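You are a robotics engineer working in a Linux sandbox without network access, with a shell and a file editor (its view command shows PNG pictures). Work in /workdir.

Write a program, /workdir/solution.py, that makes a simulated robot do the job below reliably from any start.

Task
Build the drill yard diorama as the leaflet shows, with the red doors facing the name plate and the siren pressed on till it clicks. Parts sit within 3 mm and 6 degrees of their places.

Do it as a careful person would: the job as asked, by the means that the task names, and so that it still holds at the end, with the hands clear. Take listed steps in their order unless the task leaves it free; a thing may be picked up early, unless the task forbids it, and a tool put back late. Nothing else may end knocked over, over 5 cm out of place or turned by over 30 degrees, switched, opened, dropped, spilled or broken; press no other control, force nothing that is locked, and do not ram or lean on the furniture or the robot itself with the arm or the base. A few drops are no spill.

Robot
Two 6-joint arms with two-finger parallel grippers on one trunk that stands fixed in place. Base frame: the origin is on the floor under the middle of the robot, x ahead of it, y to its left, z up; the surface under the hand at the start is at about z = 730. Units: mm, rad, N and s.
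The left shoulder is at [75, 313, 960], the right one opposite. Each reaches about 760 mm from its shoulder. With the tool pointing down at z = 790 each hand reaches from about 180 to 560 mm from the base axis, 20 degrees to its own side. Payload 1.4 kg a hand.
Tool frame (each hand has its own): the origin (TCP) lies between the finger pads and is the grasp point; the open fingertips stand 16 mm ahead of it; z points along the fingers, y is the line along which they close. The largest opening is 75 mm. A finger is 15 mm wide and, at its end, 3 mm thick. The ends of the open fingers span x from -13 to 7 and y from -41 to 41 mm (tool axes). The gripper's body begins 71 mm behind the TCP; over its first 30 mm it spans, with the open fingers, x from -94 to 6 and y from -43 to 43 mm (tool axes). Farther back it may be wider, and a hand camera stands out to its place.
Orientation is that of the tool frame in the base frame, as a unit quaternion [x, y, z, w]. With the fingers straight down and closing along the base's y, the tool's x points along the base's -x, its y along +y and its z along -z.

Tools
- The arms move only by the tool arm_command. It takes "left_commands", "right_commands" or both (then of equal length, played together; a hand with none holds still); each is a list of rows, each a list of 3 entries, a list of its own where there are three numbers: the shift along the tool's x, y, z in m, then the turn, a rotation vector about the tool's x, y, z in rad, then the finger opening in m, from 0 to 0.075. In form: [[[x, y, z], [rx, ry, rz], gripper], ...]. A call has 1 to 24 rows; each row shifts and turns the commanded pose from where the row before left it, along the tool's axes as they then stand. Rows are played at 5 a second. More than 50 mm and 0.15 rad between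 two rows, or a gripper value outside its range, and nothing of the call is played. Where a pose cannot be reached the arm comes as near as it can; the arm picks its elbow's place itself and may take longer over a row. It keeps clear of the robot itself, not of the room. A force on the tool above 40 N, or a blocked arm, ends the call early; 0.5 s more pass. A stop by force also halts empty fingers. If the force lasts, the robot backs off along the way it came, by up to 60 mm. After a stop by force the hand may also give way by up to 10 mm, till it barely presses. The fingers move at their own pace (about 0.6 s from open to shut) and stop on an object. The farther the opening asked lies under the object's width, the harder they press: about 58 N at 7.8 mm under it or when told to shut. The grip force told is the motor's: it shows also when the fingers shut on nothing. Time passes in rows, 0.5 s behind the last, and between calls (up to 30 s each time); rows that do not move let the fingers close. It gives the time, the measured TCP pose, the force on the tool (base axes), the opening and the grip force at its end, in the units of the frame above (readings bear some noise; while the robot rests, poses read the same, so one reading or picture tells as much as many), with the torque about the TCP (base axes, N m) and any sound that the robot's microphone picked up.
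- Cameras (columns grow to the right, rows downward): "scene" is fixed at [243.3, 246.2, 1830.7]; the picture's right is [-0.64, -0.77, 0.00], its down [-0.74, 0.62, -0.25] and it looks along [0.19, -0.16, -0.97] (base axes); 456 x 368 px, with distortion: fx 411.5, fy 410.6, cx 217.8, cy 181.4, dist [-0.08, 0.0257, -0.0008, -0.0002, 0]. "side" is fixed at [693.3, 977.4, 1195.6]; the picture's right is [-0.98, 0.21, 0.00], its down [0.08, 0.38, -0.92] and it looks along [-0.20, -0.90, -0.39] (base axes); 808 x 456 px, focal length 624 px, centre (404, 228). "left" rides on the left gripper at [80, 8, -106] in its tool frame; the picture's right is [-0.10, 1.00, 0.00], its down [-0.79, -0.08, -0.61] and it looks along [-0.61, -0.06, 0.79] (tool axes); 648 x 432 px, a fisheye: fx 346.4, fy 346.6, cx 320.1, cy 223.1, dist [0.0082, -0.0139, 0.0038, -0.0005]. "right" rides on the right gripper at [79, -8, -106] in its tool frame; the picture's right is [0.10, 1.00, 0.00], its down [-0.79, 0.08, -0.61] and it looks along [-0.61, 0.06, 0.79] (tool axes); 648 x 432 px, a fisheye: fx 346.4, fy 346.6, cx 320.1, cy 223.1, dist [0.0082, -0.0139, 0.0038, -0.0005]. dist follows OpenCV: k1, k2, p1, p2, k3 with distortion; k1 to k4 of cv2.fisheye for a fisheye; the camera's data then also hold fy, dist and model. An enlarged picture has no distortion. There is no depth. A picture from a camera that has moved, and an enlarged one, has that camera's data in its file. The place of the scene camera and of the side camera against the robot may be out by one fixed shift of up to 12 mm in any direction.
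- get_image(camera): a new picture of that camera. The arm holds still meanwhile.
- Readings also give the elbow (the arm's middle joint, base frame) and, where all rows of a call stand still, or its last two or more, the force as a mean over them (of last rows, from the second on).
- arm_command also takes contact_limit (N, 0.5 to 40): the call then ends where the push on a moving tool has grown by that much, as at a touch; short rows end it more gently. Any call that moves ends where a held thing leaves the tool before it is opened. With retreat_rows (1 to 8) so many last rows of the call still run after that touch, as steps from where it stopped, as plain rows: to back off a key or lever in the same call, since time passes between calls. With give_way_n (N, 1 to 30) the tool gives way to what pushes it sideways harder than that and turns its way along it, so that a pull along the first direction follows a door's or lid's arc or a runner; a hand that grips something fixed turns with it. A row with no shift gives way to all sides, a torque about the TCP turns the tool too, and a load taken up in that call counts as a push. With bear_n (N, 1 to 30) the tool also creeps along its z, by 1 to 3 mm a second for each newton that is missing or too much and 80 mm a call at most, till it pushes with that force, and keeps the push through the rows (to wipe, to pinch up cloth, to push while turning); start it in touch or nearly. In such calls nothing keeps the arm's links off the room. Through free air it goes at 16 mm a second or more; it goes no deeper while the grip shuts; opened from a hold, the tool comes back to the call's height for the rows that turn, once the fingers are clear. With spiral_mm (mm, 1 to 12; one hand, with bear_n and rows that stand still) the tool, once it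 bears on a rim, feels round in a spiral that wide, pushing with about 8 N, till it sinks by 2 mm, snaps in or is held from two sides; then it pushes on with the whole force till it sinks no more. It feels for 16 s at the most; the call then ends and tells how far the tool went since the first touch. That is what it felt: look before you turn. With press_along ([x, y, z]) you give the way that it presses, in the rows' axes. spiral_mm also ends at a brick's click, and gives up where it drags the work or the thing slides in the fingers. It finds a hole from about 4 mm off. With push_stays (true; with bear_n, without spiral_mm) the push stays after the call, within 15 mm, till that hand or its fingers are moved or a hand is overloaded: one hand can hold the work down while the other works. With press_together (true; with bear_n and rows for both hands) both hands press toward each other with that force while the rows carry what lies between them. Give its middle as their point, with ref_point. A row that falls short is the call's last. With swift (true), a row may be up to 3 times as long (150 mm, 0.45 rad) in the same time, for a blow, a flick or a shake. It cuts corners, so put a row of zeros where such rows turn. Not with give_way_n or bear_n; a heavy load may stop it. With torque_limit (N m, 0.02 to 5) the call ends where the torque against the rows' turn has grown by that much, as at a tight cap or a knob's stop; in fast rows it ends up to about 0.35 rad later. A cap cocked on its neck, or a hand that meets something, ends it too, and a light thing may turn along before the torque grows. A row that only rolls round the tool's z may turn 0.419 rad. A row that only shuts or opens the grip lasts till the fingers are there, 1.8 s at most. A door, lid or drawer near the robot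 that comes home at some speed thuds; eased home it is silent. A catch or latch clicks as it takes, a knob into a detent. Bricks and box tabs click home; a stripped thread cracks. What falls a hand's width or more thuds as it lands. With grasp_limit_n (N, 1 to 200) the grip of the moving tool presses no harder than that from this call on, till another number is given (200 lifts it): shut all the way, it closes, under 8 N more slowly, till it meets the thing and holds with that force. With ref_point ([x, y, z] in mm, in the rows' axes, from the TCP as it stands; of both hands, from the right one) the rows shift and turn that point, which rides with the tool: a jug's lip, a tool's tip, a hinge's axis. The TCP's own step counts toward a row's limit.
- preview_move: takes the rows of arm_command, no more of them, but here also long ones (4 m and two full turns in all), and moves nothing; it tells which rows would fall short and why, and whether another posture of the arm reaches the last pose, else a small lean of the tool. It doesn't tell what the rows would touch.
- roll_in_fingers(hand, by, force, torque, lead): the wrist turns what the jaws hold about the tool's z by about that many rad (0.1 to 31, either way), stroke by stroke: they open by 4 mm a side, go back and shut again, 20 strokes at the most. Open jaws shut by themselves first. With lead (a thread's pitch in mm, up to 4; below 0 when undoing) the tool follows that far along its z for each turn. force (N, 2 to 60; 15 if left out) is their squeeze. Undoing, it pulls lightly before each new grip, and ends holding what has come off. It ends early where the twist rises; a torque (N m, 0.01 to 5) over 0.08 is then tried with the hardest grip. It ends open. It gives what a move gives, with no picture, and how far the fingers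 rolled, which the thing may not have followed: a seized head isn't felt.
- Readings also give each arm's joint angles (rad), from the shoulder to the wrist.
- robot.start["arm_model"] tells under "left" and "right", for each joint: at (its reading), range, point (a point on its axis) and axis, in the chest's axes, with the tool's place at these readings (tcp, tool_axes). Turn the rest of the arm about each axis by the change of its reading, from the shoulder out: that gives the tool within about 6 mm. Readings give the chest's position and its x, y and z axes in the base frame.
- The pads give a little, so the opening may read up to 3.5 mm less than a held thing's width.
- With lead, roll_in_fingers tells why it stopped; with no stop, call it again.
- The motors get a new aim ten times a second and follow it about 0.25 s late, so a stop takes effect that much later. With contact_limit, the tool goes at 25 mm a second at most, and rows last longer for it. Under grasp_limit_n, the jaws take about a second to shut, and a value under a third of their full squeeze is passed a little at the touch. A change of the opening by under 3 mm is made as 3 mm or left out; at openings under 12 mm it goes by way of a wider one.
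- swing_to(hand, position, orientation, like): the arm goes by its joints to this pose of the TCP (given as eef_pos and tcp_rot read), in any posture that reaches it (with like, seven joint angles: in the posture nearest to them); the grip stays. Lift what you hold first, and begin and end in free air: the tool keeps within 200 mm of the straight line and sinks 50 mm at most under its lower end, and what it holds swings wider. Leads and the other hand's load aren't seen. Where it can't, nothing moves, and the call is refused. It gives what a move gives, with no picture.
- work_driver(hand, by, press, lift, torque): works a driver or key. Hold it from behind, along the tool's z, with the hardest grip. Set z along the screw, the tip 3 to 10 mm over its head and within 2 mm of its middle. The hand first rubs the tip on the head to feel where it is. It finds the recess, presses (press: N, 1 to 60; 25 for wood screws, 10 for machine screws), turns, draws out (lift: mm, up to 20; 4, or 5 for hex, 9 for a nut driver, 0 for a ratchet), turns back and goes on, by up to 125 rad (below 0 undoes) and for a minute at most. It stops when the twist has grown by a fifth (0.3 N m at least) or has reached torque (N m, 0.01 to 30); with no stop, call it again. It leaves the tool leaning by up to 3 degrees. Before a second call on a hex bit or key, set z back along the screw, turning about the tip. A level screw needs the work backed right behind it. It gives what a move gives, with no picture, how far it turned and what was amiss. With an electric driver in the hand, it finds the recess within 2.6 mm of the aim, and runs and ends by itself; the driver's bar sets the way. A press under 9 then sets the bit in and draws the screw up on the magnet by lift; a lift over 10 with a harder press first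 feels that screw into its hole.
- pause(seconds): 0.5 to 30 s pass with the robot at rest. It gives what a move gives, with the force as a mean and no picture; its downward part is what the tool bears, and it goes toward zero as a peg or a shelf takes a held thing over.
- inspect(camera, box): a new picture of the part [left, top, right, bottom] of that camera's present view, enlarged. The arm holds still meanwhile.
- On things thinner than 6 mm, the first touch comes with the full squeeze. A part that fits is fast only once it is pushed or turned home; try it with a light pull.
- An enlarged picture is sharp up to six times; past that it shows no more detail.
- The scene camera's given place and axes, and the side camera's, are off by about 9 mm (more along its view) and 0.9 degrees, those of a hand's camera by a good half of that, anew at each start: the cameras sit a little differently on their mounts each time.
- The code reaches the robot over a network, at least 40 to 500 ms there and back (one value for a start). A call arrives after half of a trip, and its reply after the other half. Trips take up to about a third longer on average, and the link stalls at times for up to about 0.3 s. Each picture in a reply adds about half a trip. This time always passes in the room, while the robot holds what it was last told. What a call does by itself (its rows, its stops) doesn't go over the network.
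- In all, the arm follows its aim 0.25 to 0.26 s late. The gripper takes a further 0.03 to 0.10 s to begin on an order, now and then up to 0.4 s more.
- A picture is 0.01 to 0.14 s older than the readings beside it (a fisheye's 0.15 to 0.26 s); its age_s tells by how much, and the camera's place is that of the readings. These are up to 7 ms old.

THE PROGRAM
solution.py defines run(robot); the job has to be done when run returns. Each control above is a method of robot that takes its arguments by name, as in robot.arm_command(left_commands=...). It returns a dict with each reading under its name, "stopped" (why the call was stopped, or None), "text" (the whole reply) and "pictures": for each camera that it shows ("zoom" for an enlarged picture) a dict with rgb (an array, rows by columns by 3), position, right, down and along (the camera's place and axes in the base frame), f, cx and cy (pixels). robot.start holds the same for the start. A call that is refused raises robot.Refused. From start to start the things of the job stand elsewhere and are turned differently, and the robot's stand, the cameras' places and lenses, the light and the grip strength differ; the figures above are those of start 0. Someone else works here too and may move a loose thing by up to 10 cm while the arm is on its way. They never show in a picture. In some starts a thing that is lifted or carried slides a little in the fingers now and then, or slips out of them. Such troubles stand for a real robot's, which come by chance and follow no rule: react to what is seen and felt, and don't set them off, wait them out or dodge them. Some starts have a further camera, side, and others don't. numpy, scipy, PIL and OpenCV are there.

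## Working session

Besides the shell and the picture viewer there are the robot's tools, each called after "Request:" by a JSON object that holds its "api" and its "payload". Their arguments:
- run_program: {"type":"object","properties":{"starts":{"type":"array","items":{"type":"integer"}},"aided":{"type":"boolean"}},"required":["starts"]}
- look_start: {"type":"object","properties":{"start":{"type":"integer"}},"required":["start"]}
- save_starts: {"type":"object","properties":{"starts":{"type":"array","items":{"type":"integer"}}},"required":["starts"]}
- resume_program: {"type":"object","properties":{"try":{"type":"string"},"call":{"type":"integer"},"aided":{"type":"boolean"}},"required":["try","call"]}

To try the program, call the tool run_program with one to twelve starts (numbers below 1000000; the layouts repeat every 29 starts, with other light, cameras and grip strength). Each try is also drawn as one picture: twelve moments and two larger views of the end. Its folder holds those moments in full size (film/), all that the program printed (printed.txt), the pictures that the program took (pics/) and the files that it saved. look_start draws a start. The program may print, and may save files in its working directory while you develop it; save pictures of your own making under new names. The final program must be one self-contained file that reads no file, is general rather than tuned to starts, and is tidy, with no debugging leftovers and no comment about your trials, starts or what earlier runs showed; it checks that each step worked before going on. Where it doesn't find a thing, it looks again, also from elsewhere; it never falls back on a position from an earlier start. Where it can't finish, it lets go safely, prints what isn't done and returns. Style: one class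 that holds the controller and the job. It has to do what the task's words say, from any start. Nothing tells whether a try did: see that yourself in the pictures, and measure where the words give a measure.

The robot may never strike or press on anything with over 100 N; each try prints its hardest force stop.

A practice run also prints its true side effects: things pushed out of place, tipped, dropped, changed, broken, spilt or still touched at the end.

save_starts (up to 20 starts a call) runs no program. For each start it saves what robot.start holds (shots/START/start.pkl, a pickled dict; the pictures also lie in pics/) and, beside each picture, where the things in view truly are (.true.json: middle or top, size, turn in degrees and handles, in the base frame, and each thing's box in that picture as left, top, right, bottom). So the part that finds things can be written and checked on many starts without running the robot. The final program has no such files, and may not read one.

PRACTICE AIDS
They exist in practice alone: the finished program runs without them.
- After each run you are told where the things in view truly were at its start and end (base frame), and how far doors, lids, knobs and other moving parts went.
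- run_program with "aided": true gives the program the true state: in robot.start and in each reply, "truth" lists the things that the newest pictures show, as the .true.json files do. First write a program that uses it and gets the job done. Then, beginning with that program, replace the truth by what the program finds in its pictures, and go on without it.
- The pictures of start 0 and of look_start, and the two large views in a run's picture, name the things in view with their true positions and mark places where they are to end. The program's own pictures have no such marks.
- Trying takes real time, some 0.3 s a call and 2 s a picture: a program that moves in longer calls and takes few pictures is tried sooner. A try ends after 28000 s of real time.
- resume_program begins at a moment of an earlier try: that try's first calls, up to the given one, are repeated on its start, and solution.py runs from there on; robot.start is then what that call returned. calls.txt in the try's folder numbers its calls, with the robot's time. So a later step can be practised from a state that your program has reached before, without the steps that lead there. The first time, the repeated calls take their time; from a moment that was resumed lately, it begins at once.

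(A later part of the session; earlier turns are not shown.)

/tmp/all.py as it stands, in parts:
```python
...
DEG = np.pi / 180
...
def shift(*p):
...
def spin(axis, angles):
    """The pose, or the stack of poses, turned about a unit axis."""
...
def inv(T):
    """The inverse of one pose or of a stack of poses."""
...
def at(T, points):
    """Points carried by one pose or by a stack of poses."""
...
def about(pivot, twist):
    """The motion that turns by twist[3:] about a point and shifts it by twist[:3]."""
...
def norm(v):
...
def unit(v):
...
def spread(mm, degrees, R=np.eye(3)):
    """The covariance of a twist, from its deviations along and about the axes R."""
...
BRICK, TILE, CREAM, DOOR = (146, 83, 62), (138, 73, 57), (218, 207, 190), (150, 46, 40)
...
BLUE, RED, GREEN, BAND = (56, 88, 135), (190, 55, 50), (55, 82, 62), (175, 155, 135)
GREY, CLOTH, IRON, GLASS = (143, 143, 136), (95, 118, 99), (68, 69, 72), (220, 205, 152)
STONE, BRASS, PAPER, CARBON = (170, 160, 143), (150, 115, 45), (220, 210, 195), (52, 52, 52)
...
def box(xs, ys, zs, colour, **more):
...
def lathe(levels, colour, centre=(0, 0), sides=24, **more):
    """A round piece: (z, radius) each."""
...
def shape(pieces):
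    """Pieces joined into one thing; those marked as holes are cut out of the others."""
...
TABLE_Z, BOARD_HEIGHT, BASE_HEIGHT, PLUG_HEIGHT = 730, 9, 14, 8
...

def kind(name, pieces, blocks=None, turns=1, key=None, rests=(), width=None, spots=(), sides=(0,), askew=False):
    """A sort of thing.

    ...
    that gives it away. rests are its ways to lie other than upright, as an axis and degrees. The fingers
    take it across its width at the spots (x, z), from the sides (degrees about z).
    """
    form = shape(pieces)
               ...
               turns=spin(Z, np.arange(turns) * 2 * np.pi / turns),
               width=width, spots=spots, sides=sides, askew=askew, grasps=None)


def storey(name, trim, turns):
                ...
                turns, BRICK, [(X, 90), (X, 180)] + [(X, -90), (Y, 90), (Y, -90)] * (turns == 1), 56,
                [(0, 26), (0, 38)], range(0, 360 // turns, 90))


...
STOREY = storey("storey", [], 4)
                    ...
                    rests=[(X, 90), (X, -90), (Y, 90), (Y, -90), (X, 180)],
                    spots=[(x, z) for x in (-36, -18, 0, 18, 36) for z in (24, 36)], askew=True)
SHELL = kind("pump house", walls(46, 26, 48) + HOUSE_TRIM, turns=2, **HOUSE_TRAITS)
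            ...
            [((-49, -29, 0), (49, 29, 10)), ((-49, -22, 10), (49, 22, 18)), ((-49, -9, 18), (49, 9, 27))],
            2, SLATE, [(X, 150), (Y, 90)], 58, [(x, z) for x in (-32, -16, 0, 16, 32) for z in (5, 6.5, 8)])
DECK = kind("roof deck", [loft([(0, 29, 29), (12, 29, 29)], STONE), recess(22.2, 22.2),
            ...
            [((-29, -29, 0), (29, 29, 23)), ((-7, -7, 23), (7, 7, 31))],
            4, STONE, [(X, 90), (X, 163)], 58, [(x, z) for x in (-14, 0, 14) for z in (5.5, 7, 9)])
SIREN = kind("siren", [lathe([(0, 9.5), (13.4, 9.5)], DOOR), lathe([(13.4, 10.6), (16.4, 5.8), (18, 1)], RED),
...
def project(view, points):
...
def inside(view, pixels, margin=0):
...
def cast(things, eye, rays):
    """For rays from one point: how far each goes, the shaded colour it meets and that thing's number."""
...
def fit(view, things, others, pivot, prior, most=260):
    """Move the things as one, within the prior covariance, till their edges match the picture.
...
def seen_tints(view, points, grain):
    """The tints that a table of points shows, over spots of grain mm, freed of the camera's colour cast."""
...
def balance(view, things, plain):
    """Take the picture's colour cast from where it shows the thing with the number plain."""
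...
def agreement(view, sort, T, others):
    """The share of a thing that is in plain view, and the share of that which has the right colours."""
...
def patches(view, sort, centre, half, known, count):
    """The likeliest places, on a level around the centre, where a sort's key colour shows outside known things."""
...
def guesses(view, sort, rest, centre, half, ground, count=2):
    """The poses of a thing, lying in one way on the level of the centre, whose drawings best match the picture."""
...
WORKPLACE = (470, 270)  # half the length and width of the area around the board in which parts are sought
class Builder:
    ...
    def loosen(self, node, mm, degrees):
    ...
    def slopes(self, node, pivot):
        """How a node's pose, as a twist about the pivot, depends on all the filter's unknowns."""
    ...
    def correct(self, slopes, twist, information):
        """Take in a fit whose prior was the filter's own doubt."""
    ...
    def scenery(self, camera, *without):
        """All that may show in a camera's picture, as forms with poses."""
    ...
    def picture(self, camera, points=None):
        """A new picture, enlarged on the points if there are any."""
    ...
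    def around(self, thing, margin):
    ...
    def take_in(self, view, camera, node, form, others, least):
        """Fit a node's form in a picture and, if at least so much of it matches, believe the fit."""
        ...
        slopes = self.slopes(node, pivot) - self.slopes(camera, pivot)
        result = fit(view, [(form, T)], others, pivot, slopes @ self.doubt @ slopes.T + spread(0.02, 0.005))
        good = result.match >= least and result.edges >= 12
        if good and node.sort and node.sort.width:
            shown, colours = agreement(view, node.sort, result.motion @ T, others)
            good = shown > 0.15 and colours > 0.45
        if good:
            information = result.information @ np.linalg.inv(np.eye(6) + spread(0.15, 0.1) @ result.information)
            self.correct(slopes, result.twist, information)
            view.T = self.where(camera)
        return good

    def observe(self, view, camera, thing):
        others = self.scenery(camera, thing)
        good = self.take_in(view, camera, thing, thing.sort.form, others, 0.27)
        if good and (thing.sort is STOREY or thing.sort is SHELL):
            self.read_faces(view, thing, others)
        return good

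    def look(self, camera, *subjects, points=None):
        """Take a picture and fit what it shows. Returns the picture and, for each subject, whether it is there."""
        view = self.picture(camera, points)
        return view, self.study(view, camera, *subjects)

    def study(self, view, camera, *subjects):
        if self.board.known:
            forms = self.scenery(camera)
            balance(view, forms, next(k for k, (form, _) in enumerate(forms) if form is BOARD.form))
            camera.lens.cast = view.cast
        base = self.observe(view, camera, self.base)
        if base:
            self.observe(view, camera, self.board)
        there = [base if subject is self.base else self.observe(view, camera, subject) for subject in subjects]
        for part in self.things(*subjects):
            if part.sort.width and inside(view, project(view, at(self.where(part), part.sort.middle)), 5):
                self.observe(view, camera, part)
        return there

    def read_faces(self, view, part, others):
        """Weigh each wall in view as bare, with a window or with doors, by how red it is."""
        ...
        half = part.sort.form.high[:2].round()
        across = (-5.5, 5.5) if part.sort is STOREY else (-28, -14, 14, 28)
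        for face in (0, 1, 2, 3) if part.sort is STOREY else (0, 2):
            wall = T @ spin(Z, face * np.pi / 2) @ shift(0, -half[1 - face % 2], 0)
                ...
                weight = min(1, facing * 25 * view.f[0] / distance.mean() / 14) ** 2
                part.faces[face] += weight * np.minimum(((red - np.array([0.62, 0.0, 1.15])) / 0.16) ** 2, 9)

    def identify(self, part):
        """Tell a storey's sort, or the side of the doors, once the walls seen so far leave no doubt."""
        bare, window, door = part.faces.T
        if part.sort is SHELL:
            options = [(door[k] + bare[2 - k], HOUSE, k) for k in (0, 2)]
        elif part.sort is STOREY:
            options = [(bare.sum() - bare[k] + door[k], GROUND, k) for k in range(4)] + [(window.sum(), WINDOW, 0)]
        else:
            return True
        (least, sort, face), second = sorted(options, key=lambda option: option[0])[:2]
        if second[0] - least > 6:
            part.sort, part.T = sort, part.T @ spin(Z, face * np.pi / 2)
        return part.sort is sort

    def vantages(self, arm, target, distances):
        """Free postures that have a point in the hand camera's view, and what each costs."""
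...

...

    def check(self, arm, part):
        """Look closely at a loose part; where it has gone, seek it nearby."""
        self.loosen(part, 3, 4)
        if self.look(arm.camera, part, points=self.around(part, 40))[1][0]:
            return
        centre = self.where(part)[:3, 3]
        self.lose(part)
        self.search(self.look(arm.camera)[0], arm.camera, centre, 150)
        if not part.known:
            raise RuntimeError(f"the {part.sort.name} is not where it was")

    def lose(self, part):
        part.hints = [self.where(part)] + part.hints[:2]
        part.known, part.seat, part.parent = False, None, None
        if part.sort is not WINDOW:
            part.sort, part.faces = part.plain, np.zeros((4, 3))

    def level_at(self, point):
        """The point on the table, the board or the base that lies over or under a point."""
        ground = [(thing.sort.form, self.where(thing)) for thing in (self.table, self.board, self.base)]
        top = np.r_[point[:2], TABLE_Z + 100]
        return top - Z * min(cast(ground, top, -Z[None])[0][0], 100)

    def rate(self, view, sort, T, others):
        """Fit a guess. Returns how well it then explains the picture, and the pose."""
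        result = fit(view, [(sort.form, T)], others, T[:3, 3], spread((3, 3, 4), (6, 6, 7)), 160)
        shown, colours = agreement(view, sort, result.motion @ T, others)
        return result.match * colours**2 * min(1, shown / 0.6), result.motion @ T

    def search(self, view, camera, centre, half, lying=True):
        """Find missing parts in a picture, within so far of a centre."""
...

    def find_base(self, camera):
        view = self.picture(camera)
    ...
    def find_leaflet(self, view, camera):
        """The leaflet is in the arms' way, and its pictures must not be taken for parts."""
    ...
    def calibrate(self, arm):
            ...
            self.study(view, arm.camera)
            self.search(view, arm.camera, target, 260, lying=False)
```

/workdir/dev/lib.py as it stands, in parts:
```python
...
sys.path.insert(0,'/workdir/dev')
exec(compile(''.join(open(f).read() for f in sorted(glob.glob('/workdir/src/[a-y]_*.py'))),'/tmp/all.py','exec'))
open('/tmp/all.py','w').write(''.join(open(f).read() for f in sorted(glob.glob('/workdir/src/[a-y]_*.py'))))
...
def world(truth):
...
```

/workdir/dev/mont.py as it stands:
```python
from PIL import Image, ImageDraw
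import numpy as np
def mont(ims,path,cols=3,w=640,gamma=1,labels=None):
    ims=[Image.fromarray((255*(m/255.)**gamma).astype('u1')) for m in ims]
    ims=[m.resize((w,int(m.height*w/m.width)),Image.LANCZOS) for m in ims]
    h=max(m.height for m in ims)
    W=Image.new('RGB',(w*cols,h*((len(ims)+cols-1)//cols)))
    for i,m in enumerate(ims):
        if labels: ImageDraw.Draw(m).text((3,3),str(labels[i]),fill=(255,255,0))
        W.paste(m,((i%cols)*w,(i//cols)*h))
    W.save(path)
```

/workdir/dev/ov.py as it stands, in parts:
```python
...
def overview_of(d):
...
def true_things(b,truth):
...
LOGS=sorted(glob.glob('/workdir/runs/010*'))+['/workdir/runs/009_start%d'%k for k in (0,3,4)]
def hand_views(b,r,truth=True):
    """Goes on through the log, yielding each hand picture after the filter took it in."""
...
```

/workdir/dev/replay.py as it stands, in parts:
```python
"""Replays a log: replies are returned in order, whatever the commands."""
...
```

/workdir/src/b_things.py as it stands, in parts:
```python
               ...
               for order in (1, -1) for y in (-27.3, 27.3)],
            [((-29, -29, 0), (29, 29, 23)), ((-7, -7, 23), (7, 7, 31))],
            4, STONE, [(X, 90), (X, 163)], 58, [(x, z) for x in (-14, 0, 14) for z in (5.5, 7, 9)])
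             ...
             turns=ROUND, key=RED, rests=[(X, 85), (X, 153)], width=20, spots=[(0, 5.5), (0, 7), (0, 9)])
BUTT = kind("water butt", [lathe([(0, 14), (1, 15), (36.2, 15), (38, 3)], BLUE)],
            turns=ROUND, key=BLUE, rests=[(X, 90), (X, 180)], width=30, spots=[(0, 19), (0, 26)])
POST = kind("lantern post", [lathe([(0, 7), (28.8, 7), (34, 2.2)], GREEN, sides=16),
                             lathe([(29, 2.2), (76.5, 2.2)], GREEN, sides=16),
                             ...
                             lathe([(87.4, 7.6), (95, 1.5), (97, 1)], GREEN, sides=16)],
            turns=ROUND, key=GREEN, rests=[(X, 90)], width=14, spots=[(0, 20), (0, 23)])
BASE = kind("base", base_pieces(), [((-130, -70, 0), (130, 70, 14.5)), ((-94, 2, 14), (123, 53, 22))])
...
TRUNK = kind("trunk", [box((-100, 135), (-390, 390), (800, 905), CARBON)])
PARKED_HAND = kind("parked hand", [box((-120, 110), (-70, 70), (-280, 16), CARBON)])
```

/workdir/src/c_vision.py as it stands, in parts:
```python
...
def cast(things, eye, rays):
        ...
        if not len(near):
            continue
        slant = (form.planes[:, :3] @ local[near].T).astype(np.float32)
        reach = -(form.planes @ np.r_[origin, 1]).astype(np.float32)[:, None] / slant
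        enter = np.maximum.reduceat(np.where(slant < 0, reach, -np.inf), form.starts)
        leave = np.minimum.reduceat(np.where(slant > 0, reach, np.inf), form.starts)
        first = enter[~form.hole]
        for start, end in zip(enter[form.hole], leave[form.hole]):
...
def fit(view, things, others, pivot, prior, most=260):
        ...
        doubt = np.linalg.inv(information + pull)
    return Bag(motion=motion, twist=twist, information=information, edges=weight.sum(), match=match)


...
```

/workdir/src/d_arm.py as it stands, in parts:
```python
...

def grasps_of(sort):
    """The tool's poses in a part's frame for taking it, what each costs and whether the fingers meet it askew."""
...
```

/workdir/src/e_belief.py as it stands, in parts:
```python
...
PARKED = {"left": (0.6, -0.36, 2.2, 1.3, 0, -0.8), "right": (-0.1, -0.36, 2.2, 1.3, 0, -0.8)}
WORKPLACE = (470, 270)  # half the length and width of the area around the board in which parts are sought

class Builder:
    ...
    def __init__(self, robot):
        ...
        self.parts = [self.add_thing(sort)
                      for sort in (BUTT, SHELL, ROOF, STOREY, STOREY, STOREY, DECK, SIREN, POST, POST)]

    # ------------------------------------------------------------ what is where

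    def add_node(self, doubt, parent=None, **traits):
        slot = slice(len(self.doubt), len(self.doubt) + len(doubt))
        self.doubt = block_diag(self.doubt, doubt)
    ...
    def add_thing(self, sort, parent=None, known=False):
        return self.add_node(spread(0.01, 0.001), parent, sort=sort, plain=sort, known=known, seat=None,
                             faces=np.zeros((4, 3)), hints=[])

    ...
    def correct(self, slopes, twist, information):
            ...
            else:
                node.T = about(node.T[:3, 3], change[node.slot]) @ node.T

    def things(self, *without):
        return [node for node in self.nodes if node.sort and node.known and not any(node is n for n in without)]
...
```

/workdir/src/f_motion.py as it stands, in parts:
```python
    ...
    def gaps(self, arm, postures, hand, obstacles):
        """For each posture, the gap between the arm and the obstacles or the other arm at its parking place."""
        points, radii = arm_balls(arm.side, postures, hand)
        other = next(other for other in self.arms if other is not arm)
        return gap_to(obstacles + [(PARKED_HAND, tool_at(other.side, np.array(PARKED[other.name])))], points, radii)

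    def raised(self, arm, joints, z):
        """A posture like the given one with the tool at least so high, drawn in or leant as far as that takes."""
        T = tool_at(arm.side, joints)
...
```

View /tmp/a.png

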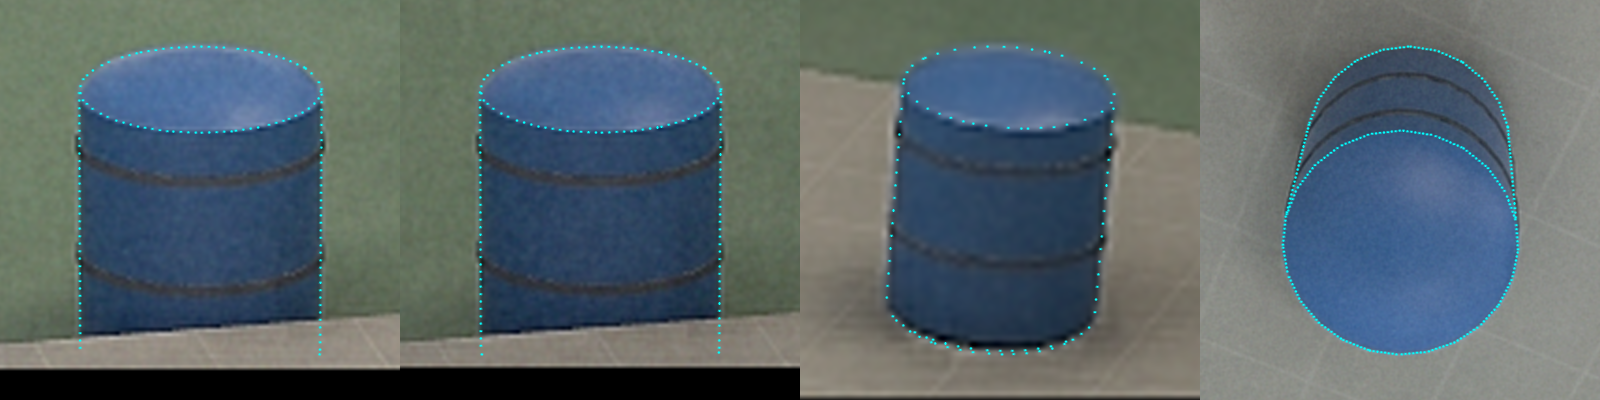

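```bash
cd /workdir; python3 - <<'E'
def sub(p,a,b,n=1):
    s=open(p).read(); assert a in s,(p,a); open(p,'w').write(s.replace(a,b))
def cut(p,a,b,new):
    s=open(p).read(); i=s.index(a); j=s.index(b,i) if b else len(s); open(p,'w').write(s[:i]+new+s[j:])
p='src/b_things.py'
cut(p,'BUTT = kind(','POST = kind(','''BUTT = kind("water butt", [lathe([(0, 13), (2, 15), (36.2, 15), (38, 3)], BLUE)]
            + [lathe([(z - 0.6, 15.3), (z + 0.6, 15.3)], IRON) for z in (15.3, 29.8)],
            turns=ROUND, key=BLUE, rests=[(X, 90)], width=30, spots=[(0, 19), (0, 25)])
''')
sub(p,"((-7, -7, 23), (7, 7, 31))","((-5, -5, 23), (5, 5, 31))")
sub(p,"spots=[(0, 20), (0, 23)])","spots=[(0, 21), (0, 24)])")
sub(p,'''PARKED_HAND = kind("parked hand", [box((-120, 110), (-70, 70), (-280, 16), CARBON)])
''','''PARKED_HAND = kind("parked hand", [box((-120, 110), (-70, 70), (-280, 16), CARBON)])

# The leaflet's steps: the part, the step that it stands on (or the base), its place there and how deep it goes in.
STEPS = ((BUTT, None, (*BUTT_SITE, BASE_HEIGHT), 8), (HOUSE, None, (*HOUSE_SITE, BASE_HEIGHT), 8),
         (ROOF, 1, (0, 0, 48), 8), (GROUND, None, (*TOWER_SITE, BASE_HEIGHT), 8), (WINDOW, 3, (0, 0, 50), 8),
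         (WINDOW, 4, (0, 0, 50), 8), (DECK, 5, (0, 0, 50), 8), (SIREN, 6, (0, 0, 24.7), 6.3),
         (POST, None, (*POST_SITES[0], 2), 13.5), (POST, None, (*POST_SITES[1], 2), 13.5))
''')
p='src/c_vision.py'
sub(p,'''    return Bag(motion=motion, twist=twist, information=information, edges=weight.sum(), match=match)
''','''    error, span = 0.12 + 0.2 / scale, np.ptp(e.points, axis=0).max()  # errors that all edges may share
    ray = unit(e.points.mean(0) - view.T[:3, 3])
    shared = spread(error, error / span / DEG)
    shared[:3, :3] += np.outer(ray, ray) * (2.5 * error * view.f[0] / scale / span) ** 2
    damping = np.linalg.inv(np.eye(6) + information @ shared)
    twist = np.linalg.solve(damping @ information + pull, damping @ (information + pull) @ twist)
    return Bag(motion=about(pivot, twist), twist=twist, information=damping @ information, edges=weight.sum(), match=match)
''')
p='src/d_arm.py'
cut(p,'def grasps_of(sort)',None,'''def opening_for(sort):
    return min(75, sort.width + 20)


def grasps_of(sort):
    """The tool's poses in a part's frame for holding it, and for taking it.

    A part that is out of reach otherwise is taken askew; it turns into the hold `settled` as the fingers shut.
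    """
    if sort.grasps is None:
        lowest = min(z for _, z in sort.spots)
        spots = list(itertools.product(sort.sides, sort.spots, np.arange(-180, 180, 7.5)))
        places = np.array([spin(Z, side * DEG) @ shift(x, 0, z) for side, (x, z), _ in spots])
        leans = spin(Y, np.array([lean for *_, lean in spots]) * DEG) @ DOWN @ shift(-PINCH)
        x, z = np.array([spot for _, spot, _ in spots]).T

        def clear(tools, opening):
            balls = hand_balls(opening, opening)
            return gap_to([(sort, np.eye(4))], at(tools, balls[:, :3]), balls[:, 3]) > 3

        held = clear(places @ leans, sort.width + 12)
        places, leans, x, z = places[held], leans[held], x[held], z[held]
        takes, settled, extra = [], [], []
        for yaw, roll in itertools.product((0, -14, 14, -26, 26), (0, -10, 10, -18, 18)) if sort.askew else [(0, 0)]:
            tools = places @ spin(Z, yaw * DEG) @ spin(X, roll * DEG) @ leans
            fits = np.flatnonzero(clear(tools, 75) & (z > lowest) if yaw or roll else np.ones(len(z)))
            takes, settled = takes + [tools[fits]], settled + [fits]
            extra += [2 * bool(yaw or roll) + (yaw**2 + roll**2) / 300] * len(fits)
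        sort.grasps = Bag(holds=places @ leans, costs=(x / 40) ** 2 + 1.5 * (z - lowest) / sort.form.high[2],
                          takes=np.vstack(takes), settled=np.concatenate(settled), extra=np.array(extra))
    return sort.grasps


''')
p='src/e_belief.py'
sub(p,'''SIREN, POST, POST)]
''','''SIREN, POST, POST)]
        self.steps = []
        for sort, below, site, depth in STEPS:
            self.steps.append(Bag(sort=sort, below=None if below is None else self.steps[below], site=shift(site),
                                  depth=depth, part=None))
''')
sub(p,"known=known, seat=None,\n                             faces","known=known,\n                             faces")
sub(p,'''            else:
                node.T = about(node.T[:3, 3], change[node.slot]) @ node.T
''','''                continue
            step, axis = change[node.slot], node.T[:3, 2]
            if node.sort and len(node.sort.turns) == ROUND:
                step[3:] -= axis * (axis @ step[3:])
            node.T = about(node.T[:3, 3], step) @ node.T
''')
p='src/f_motion.py'
sub(p,'''        points, radii = arm_balls(arm.side, postures, hand)
        other = next(other for other in self.arms if other is not arm)
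        return gap_to(obstacles + [(PARKED_HAND, tool_at(other.side, np.array(PARKED[other.name])))], points, radii)
''','''        other = next(other for other in self.arms if other is not arm)
        obstacles = obstacles + [(PARKED_HAND, tool_at(other.side, np.array(PARKED[other.name])))]
        return np.concatenate([gap_to(obstacles, *arm_balls(arm.side, batch, hand))
                               for batch in np.array_split(postures, len(postures) // 1000 + 1)])
''')
open('src/h_plan.py','w').write('''    # ------------------------------------------------------------ planning

    def costs_at(self, arm, part, places, grasps, least=1.2):
        """What each grasp costs at each place, in each of the part's like turns; infinite where it cannot be made."""
        tools = places[:, None, None] @ part.sort.turns[:, None] @ grasps
        size, tools = tools.shape[:3], tools.reshape(-1, 4, 4)
        costs = np.where(tools[:, 2, 2] < 0.1, 1.5 * (1 + tools[:, 2, 2]), np.inf)
        still = np.eye(4)
        stages = ((still, still), (still, shift(0, 0, -45)), (shift(0, 0, 24), still))
        for lift, back in stages:
            left = np.isfinite(costs)
            costs[left] += 0.4 * strain(joints_for(arm.side, lift @ tools[left] @ back) - self.offsets(arm))
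        hand, obstacles = hand_balls(part.sort.width, opening_for(part.sort)), self.obstacles(part)
        for lift, back in stages:
            left = np.isfinite(costs)
            gaps = self.gaps(arm, joints_for(arm.side, lift @ tools[left] @ back), hand, obstacles)
            costs[left] += np.where(gaps > least, 2.5 * np.maximum(1 - gaps / 10, 0) ** 2, np.inf)
        return costs.reshape(size)

    def stations(self, part):
        """Free places on the board where a part can be set down to be taken anew, lying or standing."""
        sort, board = part.sort, self.where(self.board)
        spots = at(board, [(x, y, BOARD_HEIGHT) for x in range(-330, 331, 15) for y in range(-120, 121, 15)])
        room = gap_to(self.obstacles(part, self.board, self.table), spots[:, None] + Z * 15, most=200)
        edge = (BOARD.form.high[:2] - abs(at(inv(board), spots)[:, :2])).min(1)
        holder = norm(spots[:, :2] - at(board, (*np.mean(HOLDER_SITES, 0), 0))[:2]) - 50
        reach = norm(sort.form.high[:2])
        merit = np.minimum(np.minimum(room, holder) - reach, 45) - 0.03 * norm(spots[:, :2] - (330, 0))
        merit[(np.minimum(room, holder) < reach + 8) | (edge < 0.7 * reach + 4)] = -np.inf
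        chosen = []
        while len(chosen) < 10 and np.isfinite(merit.max()):
            chosen.append(spots[merit.argmax()])
            merit[norm(spots - chosen[-1]) < 65] = -np.inf
        upright = self.where(part)[2, 2] > 0.9 and not part.parent.side
        rests = sort.rests[:1] if upright else [T for T in sort.rests if abs(T[2, 2]) < 0.1 or T[2, 2] > 0.9]
        return [shift(spot) @ spin(Z, yaw * DEG) @ shift(-at(rest, sort.middle) * (1, 1, 0)) @ rest
                for spot in chosen for rest in rests
                for yaw in range(0, 360 // len(sort.turns) if rest[2, 2] > 0.9 else 360, 30)]

    def route(self, part, step, staged):
        """The places for a part, its seat first, and what remains to be paid from each place and from each hold."""
        places = np.array([self.seat(step)] + (self.stations(part) if staged else []))
        grasps = grasps_of(part.sort)
        costs = np.array([self.costs_at(arm, part, places, grasps.holds).min(1) for arm in self.arms])
        remaining = np.r_[0, np.full(len(places) - 1, np.inf)]
        for _ in range(4):
            onward = (costs + remaining[:, None]).min(1) + grasps.costs
            remaining[1:] = (costs + onward[:, None]).min((0, 2))[1:] + REGRASP
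        return Bag(places=places, remaining=remaining, onward=onward)

    def plan_pick(self, part, step):
        """The arm, the tool's pose in the part's frame for taking it, and the hold that this gives."""
        grasps = grasps_of(part.sort)
        here = np.array([self.costs_at(arm, part, self.where(part)[None], grasps.takes)[0] for arm in self.arms])
        for staged in (False, True):
            costs = here + grasps.extra + self.route(part, step, staged).onward[:, None, grasps.settled]
            if costs.min() < REGRASP + 2:
                break
        if not np.isfinite(costs.min()):
            raise RuntimeError(f"no hand can take the {part.sort.name} to its place")
        side, way, grasp = np.unravel_index(costs.argmin(), costs.shape)
        way = part.sort.turns[way]
        return self.arms[side], way @ grasps.takes[grasp], way @ grasps.holds[grasps.settled[grasp]]

    def plan_put(self, arm, step):
        """Where the load goes, held as it is: the node that bears it and the pose in that node's frame."""
        part = arm.load
        for staged in (False, True):
            route = self.route(part, step, True) if staged else Bag(places=self.seat(step)[None], remaining=np.zeros(1))
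            costs = self.costs_at(arm, part, route.places, inv(part.T)[None], 0)[..., 0] + route.remaining[:, None]
            if costs.min() < REGRASP + 2:
                break
        if not np.isfinite(costs.min()):
            raise RuntimeError(f"there is no place for the {part.sort.name}")
        place, way = np.unravel_index(costs.argmin(), costs.shape)
        bearer = self.board if place else self.bearer(step)
        return bearer, inv(self.where(bearer)) @ route.places[place] @ part.sort.turns[way]

    def bearer(self, step):
        return step.below.part if step.below else self.base

    def seat(self, step):
        return self.where(self.bearer(step)) @ step.site

''')
sub('src/e_belief.py',"WORKPLACE =","REGRASP = 6  # the cost of setting a part down on the way, against those of strain and of narrow gaps\nWORKPLACE =")
E
cat > dev/plantest.py <<'E'
exec(open('/workdir/dev/lib.py').read())
class Fake:
    def __init__(s,k): s.start=tru.start(k)
def setup(k):
    b=Builder(Fake(k)); W=world(tru.truth(k)); z=spread(1,1)
    B=W[-1][1]; b.move_node(b.board,B,z); b.table.known=True
    b.move_node(b.base,[T for s,T in W if s is BASE][0],z,b.board)
    b.move_node(b.leaflet,B@LEAFLET_SITE,z,b.board)
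    have=[(s,T) for s,T in W if s.width]
    if sum(s is POST for s,T in have)<2: have=[(s,T) for s,T in have if s is not POST]+[(POST,B@shift(*x,9)) for x in HOLDER_SITES]
    for p,st in zip(b.parts,b.steps):
        i=next((i for i,(s,T) in enumerate(have) if s is st.sort),None)
        if i is None: print('  no truth',st.sort.name); continue
        p.sort,T=have.pop(i); b.move_node(p,T,z,b.board)
    for a in b.arms: a.joints=np.array(PARKED[a.name],float)
    return b
if __name__=='__main__':
  for k in map(int,sys.argv[1:]):
    b=setup(k); msg=''; t0=time.time()
    for p,st in zip(b.parts,b.steps):
        msg+=' |'+st.sort.name.split()[-1][:4]
        for n in range(4):
            try:
                if not p.known: raise RuntimeError('?')
                arm,take,hold=b.plan_pick(p,st); T=b.where(p)
                c1=b.costs_at(arm,p,T[None],take[None])[0,0,0]
                p.parent=arm; p.T=inv(hold); arm.load=p
                be,U=b.plan_put(arm,st); U=b.where(be)@U
                c2=b.costs_at(arm,p,U[None],hold[None])[0,0,0]
                msg+=' %s%s%.0f,%.0f'%(arm.name[0].upper(),'*'*(not np.allclose(take,hold)),c1,c2)
                arm.load=None; b.move_node(p,U,spread(1,1),be)
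                if be is not b.board: break
            except RuntimeError as e:
                msg+=' FAIL'; b.move_node(p,b.seat(st),spread(1,1),b.bearer(st)); p.sort=st.sort
                for a in b.arms: a.load=None
                break
        st.part=p
    print(k,msg,'%.0fs'%(time.time()-t0),flush=True)
E
export OMP_NUM_THREADS=1 OPENBLAS_NUM_THREADS=1; python3 dev/plantest.py $(seq 0 14) > /tmp/p1 2>&1 & python3 dev/plantest.py $(seq 15 28) > /tmp/p2 2>&1; wait; cat /tmp/p1 /tmp/p2
```

```text
0  |butt R0,0 |hous L*0,0 |roof L1,1 |stor L0,0 |stor L0,0 |stor L0,0 |deck L1,1 |sire L1,1 |post R1,1 |post R0,0 1s
1  |butt R1,1 |hous L*0,0 |roof L1,1 |stor L0,0 |stor L0,0 |stor L0,0 |deck L1,0 |sire L1,1 |post L0,1 |post R0,0 1s
2  |butt R0,0 |hous R0,0 |roof L1,1 |stor L0,0 |stor L0,0 |stor L0,0 |deck L1,0 |sire L1,1 |post L0,1 |post R0,0 1s
3  |butt R0,0 |hous R*0,0 |roof R1,1 L1,1 |stor L0,0 |stor L0,0 |stor L0,0 |deck L1,1 |sire L1,1 |post R1,1 |post R0,0 3s
4  |butt R0,0 |hous R0,0 L0,0 |roof L1,1 |stor L0,0 |stor L0,0 |stor FAIL |deck L1,1 |sire L1,3 |post R1,1 |post R0,0 7s
5  |butt R0,0 |hous L*0,0 |roof R1,1 |stor L0,0 |stor L0,0 |stor L0,0 |deck L1,1 |sire L1,1 |post R0,1 |post R0,0 1s
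6  |butt R0,0 |hous L*0,0 |roof L1,1 |stor L0,0 |stor L0,0 |stor L0,0 |deck L1,1 |sire L1,1 |post R1,1 |post R0,0 1s
7  |butt R0,0 |hous R0,0 |roof L0,1 |stor L0,0 |stor L0,0 |stor L0,0 |deck L1,1 |sire L1,1 |post R1,1 |post R0,0 1s
8  |butt R0,0 R0,1 |hous R*0,0 |roof R1,1 |stor L0,0 |stor L0,0 |stor L0,0 |deck L1,1 |sire L1,1 |post R0,1 |post R0,0 8s
9  |butt R0,0 |hous R0,0 L0,0 |roof L1,0 |stor L0,0 |stor L0,0 |stor L0,0 |deck L1,0 |sire L2,1 |post L0,1 |post R0,0 10s
10  |butt R0,0 |hous R0,0 |roof R1,1 |stor L0,0 |stor L0,0 |stor L0,0 |deck L1,1 |sire L2,1 |post R0,1 |post R0,0 1s
11  |butt R0,0 |hous R0,0 R0,0 |roof R1,1 |stor L0,0 |stor L0,0 |stor R0,0 |deck L1,1 |sire L1,1 |post R0,1 |post R0,0 11s
12  |butt R0,0 |hous R0,0 |roof L1,1 |stor L0,0 |stor L0,0 |stor L0,0 |deck L1,1 |sire L1,1 |post R0,1 |post R0,0 1s
13  |butt R0,0 R0,0 |hous R0,0 |roof R1,1 |stor L0,0 |stor L0,0 |stor L0,0 |deck L1,1 |sire L1,1 |post R0,1 |post R0,0 11s
14  |butt R0,0 |hous L*0,0 |roof R2,1 |stor L0,0 |stor L0,0 |stor L0,0 |deck L1,1 |sire L1,1 |post R1,1 |post R0,0 1s
15  |butt R0,0 |hous R0,0 |roof R1,1 |stor L0,0 |stor L0,0 |stor L0,0 |deck L1,1 |sire L1,1 |post R0,1 |post R0,0 2s
16  |butt R0,0 |hous L0,0 |roof L1,1 |stor L0,0 |stor L0,0 |stor L0,0 |deck L1,0 |sire L1,1 |post L0,1 |post R0,0 1s
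17  |butt R0,0 |hous R*0,0 |roof R1,1 |stor L0,0 |stor L0,0 |stor L0,0 |deck L0,1 |sire L1,1 |post R0,1 |post R0,0 1s
18  |butt R0,0 |hous R0,0 |roof L1,1 |stor L0,0 |stor L0,0 |stor L0,0 |deck L1,0 |sire L1,1 |post L0,1 |post R0,0 1s
19  |butt R0,0 |hous R0,0 |roof R1,1 |stor L0,0 |stor L0,0 |stor L0,0 |deck L1,1 |sire L1,1 |post R0,1 |post R0,0 1s
20  |butt R0,0 |hous R*0,0 R0,0 |roof R0,1 |stor L0,0 |stor L0,0 |stor L0,0 |deck L1,1 |sire L1,1 |post R0,1 |post R0,0 11s
21  |butt R0,0 |hous R*0,0 |roof L1,1 |stor L0,0 |stor L0,0 |stor FAIL |deck L1,1 |sire R1,1 L1,1 |post R0,1 |post R0,0 8s
22  |butt R0,0 |hous R0,0 |roof R1,1 |stor L0,0 |stor R0,0 |stor L0,0 |deck L1,1 |sire L1,1 |post R0,1 |post R0,0 1s
23  |butt R0,0 |hous R0,0 |roof R1,1 |stor L0,0 |stor L0,0 |stor L0,0 |deck L1,1 |sire L1,1 |post R0,1 |post R0,0 1s
24  |butt R0,0 |hous R0,0 |roof L1,0 |stor L0,0 |stor L0,0 |stor L0,0 |deck L1,1 |sire L1,1 |post R0,1 |post R0,0 1s
25  |butt R0,0 |hous R0,0 |roof R2,1 |stor L0,0 |stor L0,0 |stor L0,0 |deck L1,1 |sire L1,1 |post R1,1 |post R0,0 1s
26  |butt R0,0 |hous R0,0 |roof L1,1 |stor L0,0 |stor L0,0 |stor L0,0 |deck L1,1 |sire L1,1 |post R1,1 |post R0,0 1s
27  |butt R0,0 |hous R1,0 |roof L1,1 |stor L0,0 |stor L0,0 |stor L0,0 |deck L1,0 |sire L1,1 |post L0,1 |post R0,0 1s
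28  |butt R0,0 |hous L*1,1 |roof L1,1 |stor L0,0 |stor L0,0 |stor L0,0 |deck L1,1 |sire L1,1 |post R1,1 |post R0,0 1s
```

```bash
cd /workdir; cat > dev/ed.py <<'E'
def sub(p,a,b):
    p='/workdir/src/'+p+'.py'; s=open(p).read(); assert a in s,(p,a); open(p,'w').write(s.replace(a,b))
def cut(p,a,b,new):
    p='/workdir/src/'+p+'.py'; s=open(p).read(); i=s.index(a); j=s.index(b,i) if b else len(s); open(p,'w').write(s[:i]+new+s[j:])
E
python3 - <<'E'
exec(open('/workdir/dev/ed.py').read())
p='b_things'
sub(p,"sides=(0,), askew=False):","sides=(0,), slants=(0, 0)):")
sub(p,"from the sides (degrees about z).\n","from the sides (degrees about z), and at need askew by up\n    to the slants (degrees about z and x).\n")
sub(p,"askew=askew, grasps","slants=slants, grasps")
sub(p,"range(0, 360 // turns, 90))","range(0, 360 // turns, 90), (26, 18))")
sub(p,"for z in (24, 36)], askew=True)","for z in (24, 36)], slants=(26, 18))")
sub(p,"for z in (5, 6.5, 8)])","for z in (5, 6.5, 8)],\n            slants=(26, 0))")
sub(p,"for z in (5.5, 7, 9)])","for z in (5.5, 7, 9)],\n            slants=(26, 0))")
p='d_arm'
sub(p,"itertools.product((0, -14, 14, -26, 26), (0, -10, 10, -18, 18)) if sort.askew else [(0, 0)]:",
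 "itertools.product(*(np.unique(np.linspace(-most, most, 5)) for most in sort.slants)):")
sub(p,"[2 * bool(yaw or roll) + (yaw**2 + roll**2) / 300]","[3.5 * bool(yaw or roll) + (yaw**2 + roll**2) / 150]")
p='g_look'
cut(p,"        result = fit(view, [(form, T)], others, pivot, slopes","    def read_faces",'''        result = fit(view, [(form, T)], others, pivot, slopes @ self.doubt @ slopes.T + spread(0.02, 0.005))
        good = result.match >= least and result.edges >= 12
        if good and node.sort and node.sort.width:
            shown, colours = agreement(view, node.sort, result.motion @ T, others)
            good = shown > 0.1 and colours > 0.55
        if good:
            self.correct(slopes, result.twist, result.information)
            view.T = self.where(camera)
        return good

    def observe(self, view, camera, thing):
        others = self.scenery(camera, thing)
        good = self.take_in(view, camera, thing, thing.sort.form, others, 0.25)
        if good and thing.sort.key == BRICK:
            self.read_faces(view, thing, others)
        return good

    def look(self, camera, *subjects, points=None):
        """Take a picture and fit what it shows. Returns the picture and, for each subject, whether it is there."""
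        view = self.picture(camera, points)
        return view, self.study(view, camera, *subjects)

    def study(self, view, camera, *subjects):
        forms = self.scenery(camera)
        balance(view, forms, next(k for k, (form, _) in enumerate(forms) if form is BOARD.form))
        camera.lens.cast = view.cast
        seen = {}
        for thing in (self.base, self.board, *subjects, *(part for part in self.parts if part.known)):
            if id(thing) not in seen and self.in_view(view, thing):
                seen[id(thing)] = self.observe(view, camera, thing)
        return [seen.get(id(subject), False) for subject in subjects]

    def in_view(self, view, thing):
        return inside(view, project(view, self.around(thing, 0))).any() or not thing.sort.width

''')
sub(p,"across = (-5.5, 5.5) if part.sort is STOREY else","across = (-5.5, 5.5) if part.plain is STOREY else")
sub(p,"(0, 1, 2, 3) if part.sort is STOREY else (0, 2)","(0, 1, 2, 3) if part.plain is STOREY else (0, 2)")
cut(p,"    def identify","    def vantages",'''    def identify(self, part):
        """Tell a storey's sort, or the side of the doors, if the walls seen so far leave no doubt."""
        bare, window, door = part.faces.T
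        if part.plain is SHELL:
            options = [(door[k] + bare[2 - k], HOUSE, k) for k in (0, 2)]
        elif part.plain is STOREY:
            options = [(bare.sum() - bare[k] + door[k], GROUND, k) for k in range(4)] + [(window.sum(), WINDOW, 0)]
        else:
            return
        (least, sort, face), second = sorted(options, key=lambda option: option[0])[:2]
        if second[0] - least > 6:
            part.sort, part.T = sort, part.T @ spin(Z, face * np.pi / 2)
            part.faces = np.roll(part.faces, -face, 0)

''')
cut(p,"    def check(","    def level_at",'''    def check(self, arm, part):
        """Look closely at a loose part; where it has gone, seek it nearby."""
        self.loosen(part, 3, 4)
        view, (there,) = self.look(arm.camera, part)
        if not there:
            centre = self.where(part)[:3, 3]
            self.lose(part)
            self.search(view, arm.camera, centre, 160)
            raise RuntimeError(f"the {part.sort.name} is not where it was")
        if part.sort is BUTT and self.where(part)[2, 2] < 0.5:
            self.find_top(arm.camera, part)

    def find_top(self, camera, butt):
        """Only its hoops tell which end of the lying butt is the top."""
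        view, T = self.picture(camera, self.around(butt, 12)), self.where(butt)
        ends = T, T @ about(BUTT.middle, np.r_[0, 0, 0, np.pi * X])
        _, T = max((self.rate(view, BUTT, end, self.scenery(camera, butt)) for end in ends), key=lambda pair: pair[0])
        self.move_node(butt, T, spread(1.5, 2), self.board)

    def lose(self, part):
        part.hints = [self.where(part)] + part.hints[:2]
        part.known, part.parent = False, None
        part.sort, part.faces = part.plain, np.zeros((4, 3))
        for step in self.steps:
            if step.part is part or step.below and not step.below.part:
                step.part = None

''')
cut(p,"    def search(","    def find_base",'''    def search(self, view, camera, centre, half):
        """Find missing parts in a picture, within so far of a centre."""
        ground = [(thing.sort.form, self.where(thing)) for thing in (self.table, self.board, self.base)]
        for ways, least in ((slice(0, 1), 0.33), (slice(None), 0.24)):
            missing, others = [part for part in self.parts if not part.known], self.scenery(camera)
            known = [(form, T) for form, T in others if not any(form is flat for flat, _ in ground)]
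            found = []
            for sort in {id(part.sort): part.sort for part in missing}.values():
                poses = [T for part in missing if part.sort is sort for T in part.hints]
                level = np.r_[centre[:2], TABLE_Z + BOARD_HEIGHT + sort.middle[2]]
                for spot in patches(view, sort, level, half, known, 4 + 4 * (sort.key in (BRICK, STONE))):
                    for rest in sort.rests[ways]:
                        drawn = guesses(view, sort, rest, self.level_at(spot), max(0.7 * sort.radius, 12), ground)
                        poses += [T for score, T in drawn if score > 0.3]
                found += [(*self.rate(view, sort, T, others), sort) for T in poses]
            for score, T, sort in sorted(found, key=lambda item: -item[0]):
                part = next((part for part in missing if part.sort is sort and not part.known), None)
                core = at(T, sort.skin * 0.7 + sort.middle * 0.3)[None]
                if part and score > least and gap_to(self.obstacles(self.board, self.table, self.base), core)[0] > 0:
                    self.move_node(part, T, spread(3, 4), self.board)
                    self.observe(view, camera, part)

''')
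sub(p,"self.search(view, arm.camera, target, 260, lying=False)","self.search(view, arm.camera, target, 260)")
sub(p,'''                part.faces[face] += weight * np.minimum(((red - np.array([0.62, 0.0, 1.15])) / 0.16) ** 2, 9)
''','''                part.faces[face] += weight * np.minimum(((red - np.array([0.55, 0.05, 1.0])) / 0.16) ** 2, 9)
        self.identify(part)
''')
E
cat > /tmp/f1.py <<'E'
exec(open('/workdir/dev/lib.py').read()); exec(open('/workdir/dev/ov.py').read())
import collections
R=collections.defaultdict(list)
def plain(k): return STOREY if k is GROUND or k is WINDOW else SHELL if k is HOUSE else k
def faces(b,r,view,cam):
  TT,M=true_things(b,r.start['truth'])
  for k,T in TT:
    if k.key!=BRICK: continue
    p=[p for p in b.parts if p.known and p.plain is plain(k) and norm(b.where(p)[:3,3]-T[:3,3])<15]
    if not p: continue
    p=p[0]; U=b.where(p); others=b.scenery(cam,p); eye=view.T[:3,3]; half=k.form.high[:2].round()
    across = (-5.5, 5.5) if p.plain is STOREY else (-28, -14, 14, 28)
    for face in (0,1,2,3) if p.plain is STOREY else (0,2):
        wall = U @ spin(Z, face * np.pi / 2) @ shift(0, -half[1 - face % 2], 0)
        spots = at(wall, [(x + dx, -0.2, z) for x in across for dx in (-2, 0, 2) for z in range(19, 34, 2)])
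        rays, distance = unit(spots - eye), norm(spots - eye); facing = (rays @ wall[:3, 1]).mean()
        shown = (cast(others, eye, rays)[0] > distance) & inside(view, project(view, spots), 2)
        if facing > 0.17 and shown.mean() > 0.45:
            red = np.median(seen_tints(view, spots[None, shown], 0.5)[0, :, 1]); w=facing*25*view.f[0]/distance.mean()
            t='window' if k is WINDOW else 'door' if wall[:3,1]@T[:3,1]>.7 else 'bare'
            R[p.plain.name,t,'near' if w>14 else 'mid' if w>8 else 'far'].append(red)
def report(b,r):
    TT,M=true_things(b,r.start['truth']); msg=''
    for k,T in TT:
        f=[(at(b.where(p),k.middle)-at(T,k.middle),p) for p in b.parts if p.known and p.plain is plain(k)]
        if not f: msg+=' none'; continue
        e,p=min(f,key=lambda x:norm(x[0])); U=b.where(p)
        msg+=' %.0f'%norm(e)
        if k.key==BRICK: msg+='?' if p.sort is p.plain else '+' if p.sort is k and (k is WINDOW or U[:3,1]@T[:3,1]>.9) else 'WRONG'
        if U[:3,2]@T[:3,2]<.9: msg+='T%d'%(np.arccos(U[:3,2]@T[:3,2])/DEG)
    return msg
for d in LOGS[int(sys.argv[1])::2]:
    b,r,v=overview_of(d); t0=time.time(); b.find_leaflet(v,b.scene)
    for p,s in zip(b.parts[-2:],HOLDER_SITES): p.hints=[b.where(b.board)@shift(*s,BOARD_HEIGHT)]
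    b.search(v,b.scene,b.where(b.board)[:3,3],WORKPLACE[::-1]); faces(b,r,v,b.scene); m=report(b,r)
    for arm,v in hand_views(b,r):
        b.search(v,arm.camera,b.where(b.board)[:3,3],300); faces(b,r,v,arm.camera)
    print(d[-2:],m,' ||',report(b,r),'%.0fs'%(time.time()-t0))
for k in sorted(R): print(*k,len(R[k]),np.percentile(R[k],[0,10,50,90,100]))
E
export OMP_NUM_THREADS=1 OPENBLAS_NUM_THREADS=1; python3 /tmp/f1.py 0 > /tmp/p1 2>&1 & python3 /tmp/f1.py 1 > /tmp/p2 2>&1; wait; cat /tmp/p1 /tmp/p2
```

```text
t1  1? 1? 2? 1 2? 3 1T179 2 2 0  ||  1? 1+ 1? 0 1+ 1 2T179 1 1 0 5s
13  1? 2+ 2? 1 1? 2 4 1 1 1  ||  1+ 1+ 1+ 1 2? 2 4 1 0 0 5s
17  6? 1? 1? 8 2+ 7 1 1 1 1  ||  0+ 1+ 1+ 1 1+ 2 1 3 3 1 5s
21  2? 6+ 2? 1 2? 1 none 8 2 1  ||  0+ 1+ 1+ 1 1+ 1 none 3 3 1 7s
28  1? 1? 1? 0 6? 10 1 3 2 1  ||  1+ 1+ 1+ 0 1+ 1 1 2 2 1 5s
t8  2? 1? 1+ 1 1? 1 3 1 1 1  ||  1+ 1+ 1+ 1 1+ 2 1 1 3 0 5s
t0  0? 1? 1? 1 1+ 10 2 3 4 1  ||  1+ 1+ 1+ 1 1+ 2 2 2 2 0 5s
t4  1? 2? 1? 1 7? 3 1 1 1 2T90  ||  0+ 1+ 1? 1 1+ 1 1 2 2 2T90 5s
pump house bare mid 6 [0.5  0.5  0.51 0.53 0.54]
pump house bare near 5 [0.52 0.53 0.53 0.54 0.55]
pump house door far 3 [0.68 0.71 0.81 0.98 1.02]
pump house door mid 2 [0.86 0.88 0.96 1.04 1.06]
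pump house door near 9 [1.07 1.14 1.24 1.3  1.34]
storey bare far 5 [0.48 0.48 0.49 0.5  0.5 ]
storey bare mid 7 [0.47 0.47 0.5  0.51 0.51]
storey bare near 23 [0.48 0.49 0.51 0.53 0.55]
storey door far 8 [0.57 0.72 0.9  0.99 1.03]
storey door mid 9 [0.93 0.99 1.09 1.19 1.23]
storey door near 4 [0.84 1.   1.39 1.42 1.43]
storey window far 22 [-0.01  0.04  0.09  0.16  0.23]
storey window mid 44 [-0.2  -0.01  0.03  0.12  0.14]
storey window near 31 [-0.08 -0.05 -0.02  0.03  0.04]
11  4? 1? 1? 0 2? 3 0 2 2 1  ||  1+ 1+ 1+ 1 1+ 2 1 1 2 1 5s
14  1? 1? 1? 0 3? 3 1 1 9 1  ||  1+ 1+ 1+ 1 1+ 1 2 2 2 0 5s
20  1? 1? 2? 0 3? 13 1 6 6 1  ||  1+ 1+ 1+ 1 1+ 1 2 2 2 0 4s
26  2? 9? 1? 1 1? 3 0 1 1 0  ||  1+ 1+ 1+ 0 1+ 1 1 2 2 0 4s
t6  5? 1? 1? 0 1? 2 0 1 1 1  ||  1+ 1+ 1+ 1 1+ 2 1 2 2 1 5s
t9  1? 1? 1? 1 2? 10 1 2 1 1  ||  1? 1+ 1+ 1 1+ 1 0 1 1 1 4s
t3  1? 1? 1? 0 2? 1 1 5 4 1  ||  0+ 1+ 1+ 0 0+ 1 1 2 2 1 4s
pump house bare far 9 [0.48 0.48 0.51 0.52 0.53]
pump house bare mid 4 [0.49 0.49 0.51 0.53 0.53]
pump house bare near 11 [0.52 0.53 0.54 0.54 0.55]
pump house door mid 1 [1.01 1.01 1.01 1.01 1.01]
pump house door near 2 [1.24 1.25 1.26 1.27 1.27]
storey bare far 12 [0.46 0.46 0.48 0.51 0.51]
storey bare mid 12 [0.49 0.49 0.5  0.51 0.51]
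storey bare near 18 [0.49 0.49 0.5  0.52 0.54]
storey door far 3 [0.63 0.66 0.81 0.9  0.93]
storey door mid 1 [0.9 0.9 0.9 0.9 0.9]
storey door near 6 [1.18 1.23 1.35 1.45 1.46]
storey window far 31 [-0.    0.04  0.1   0.19  0.25]
storey window mid 27 [-0.07 -0.01  0.03  0.12  0.17]
storey window near 40 [-0.15 -0.05 -0.01  0.02  0.05]
```

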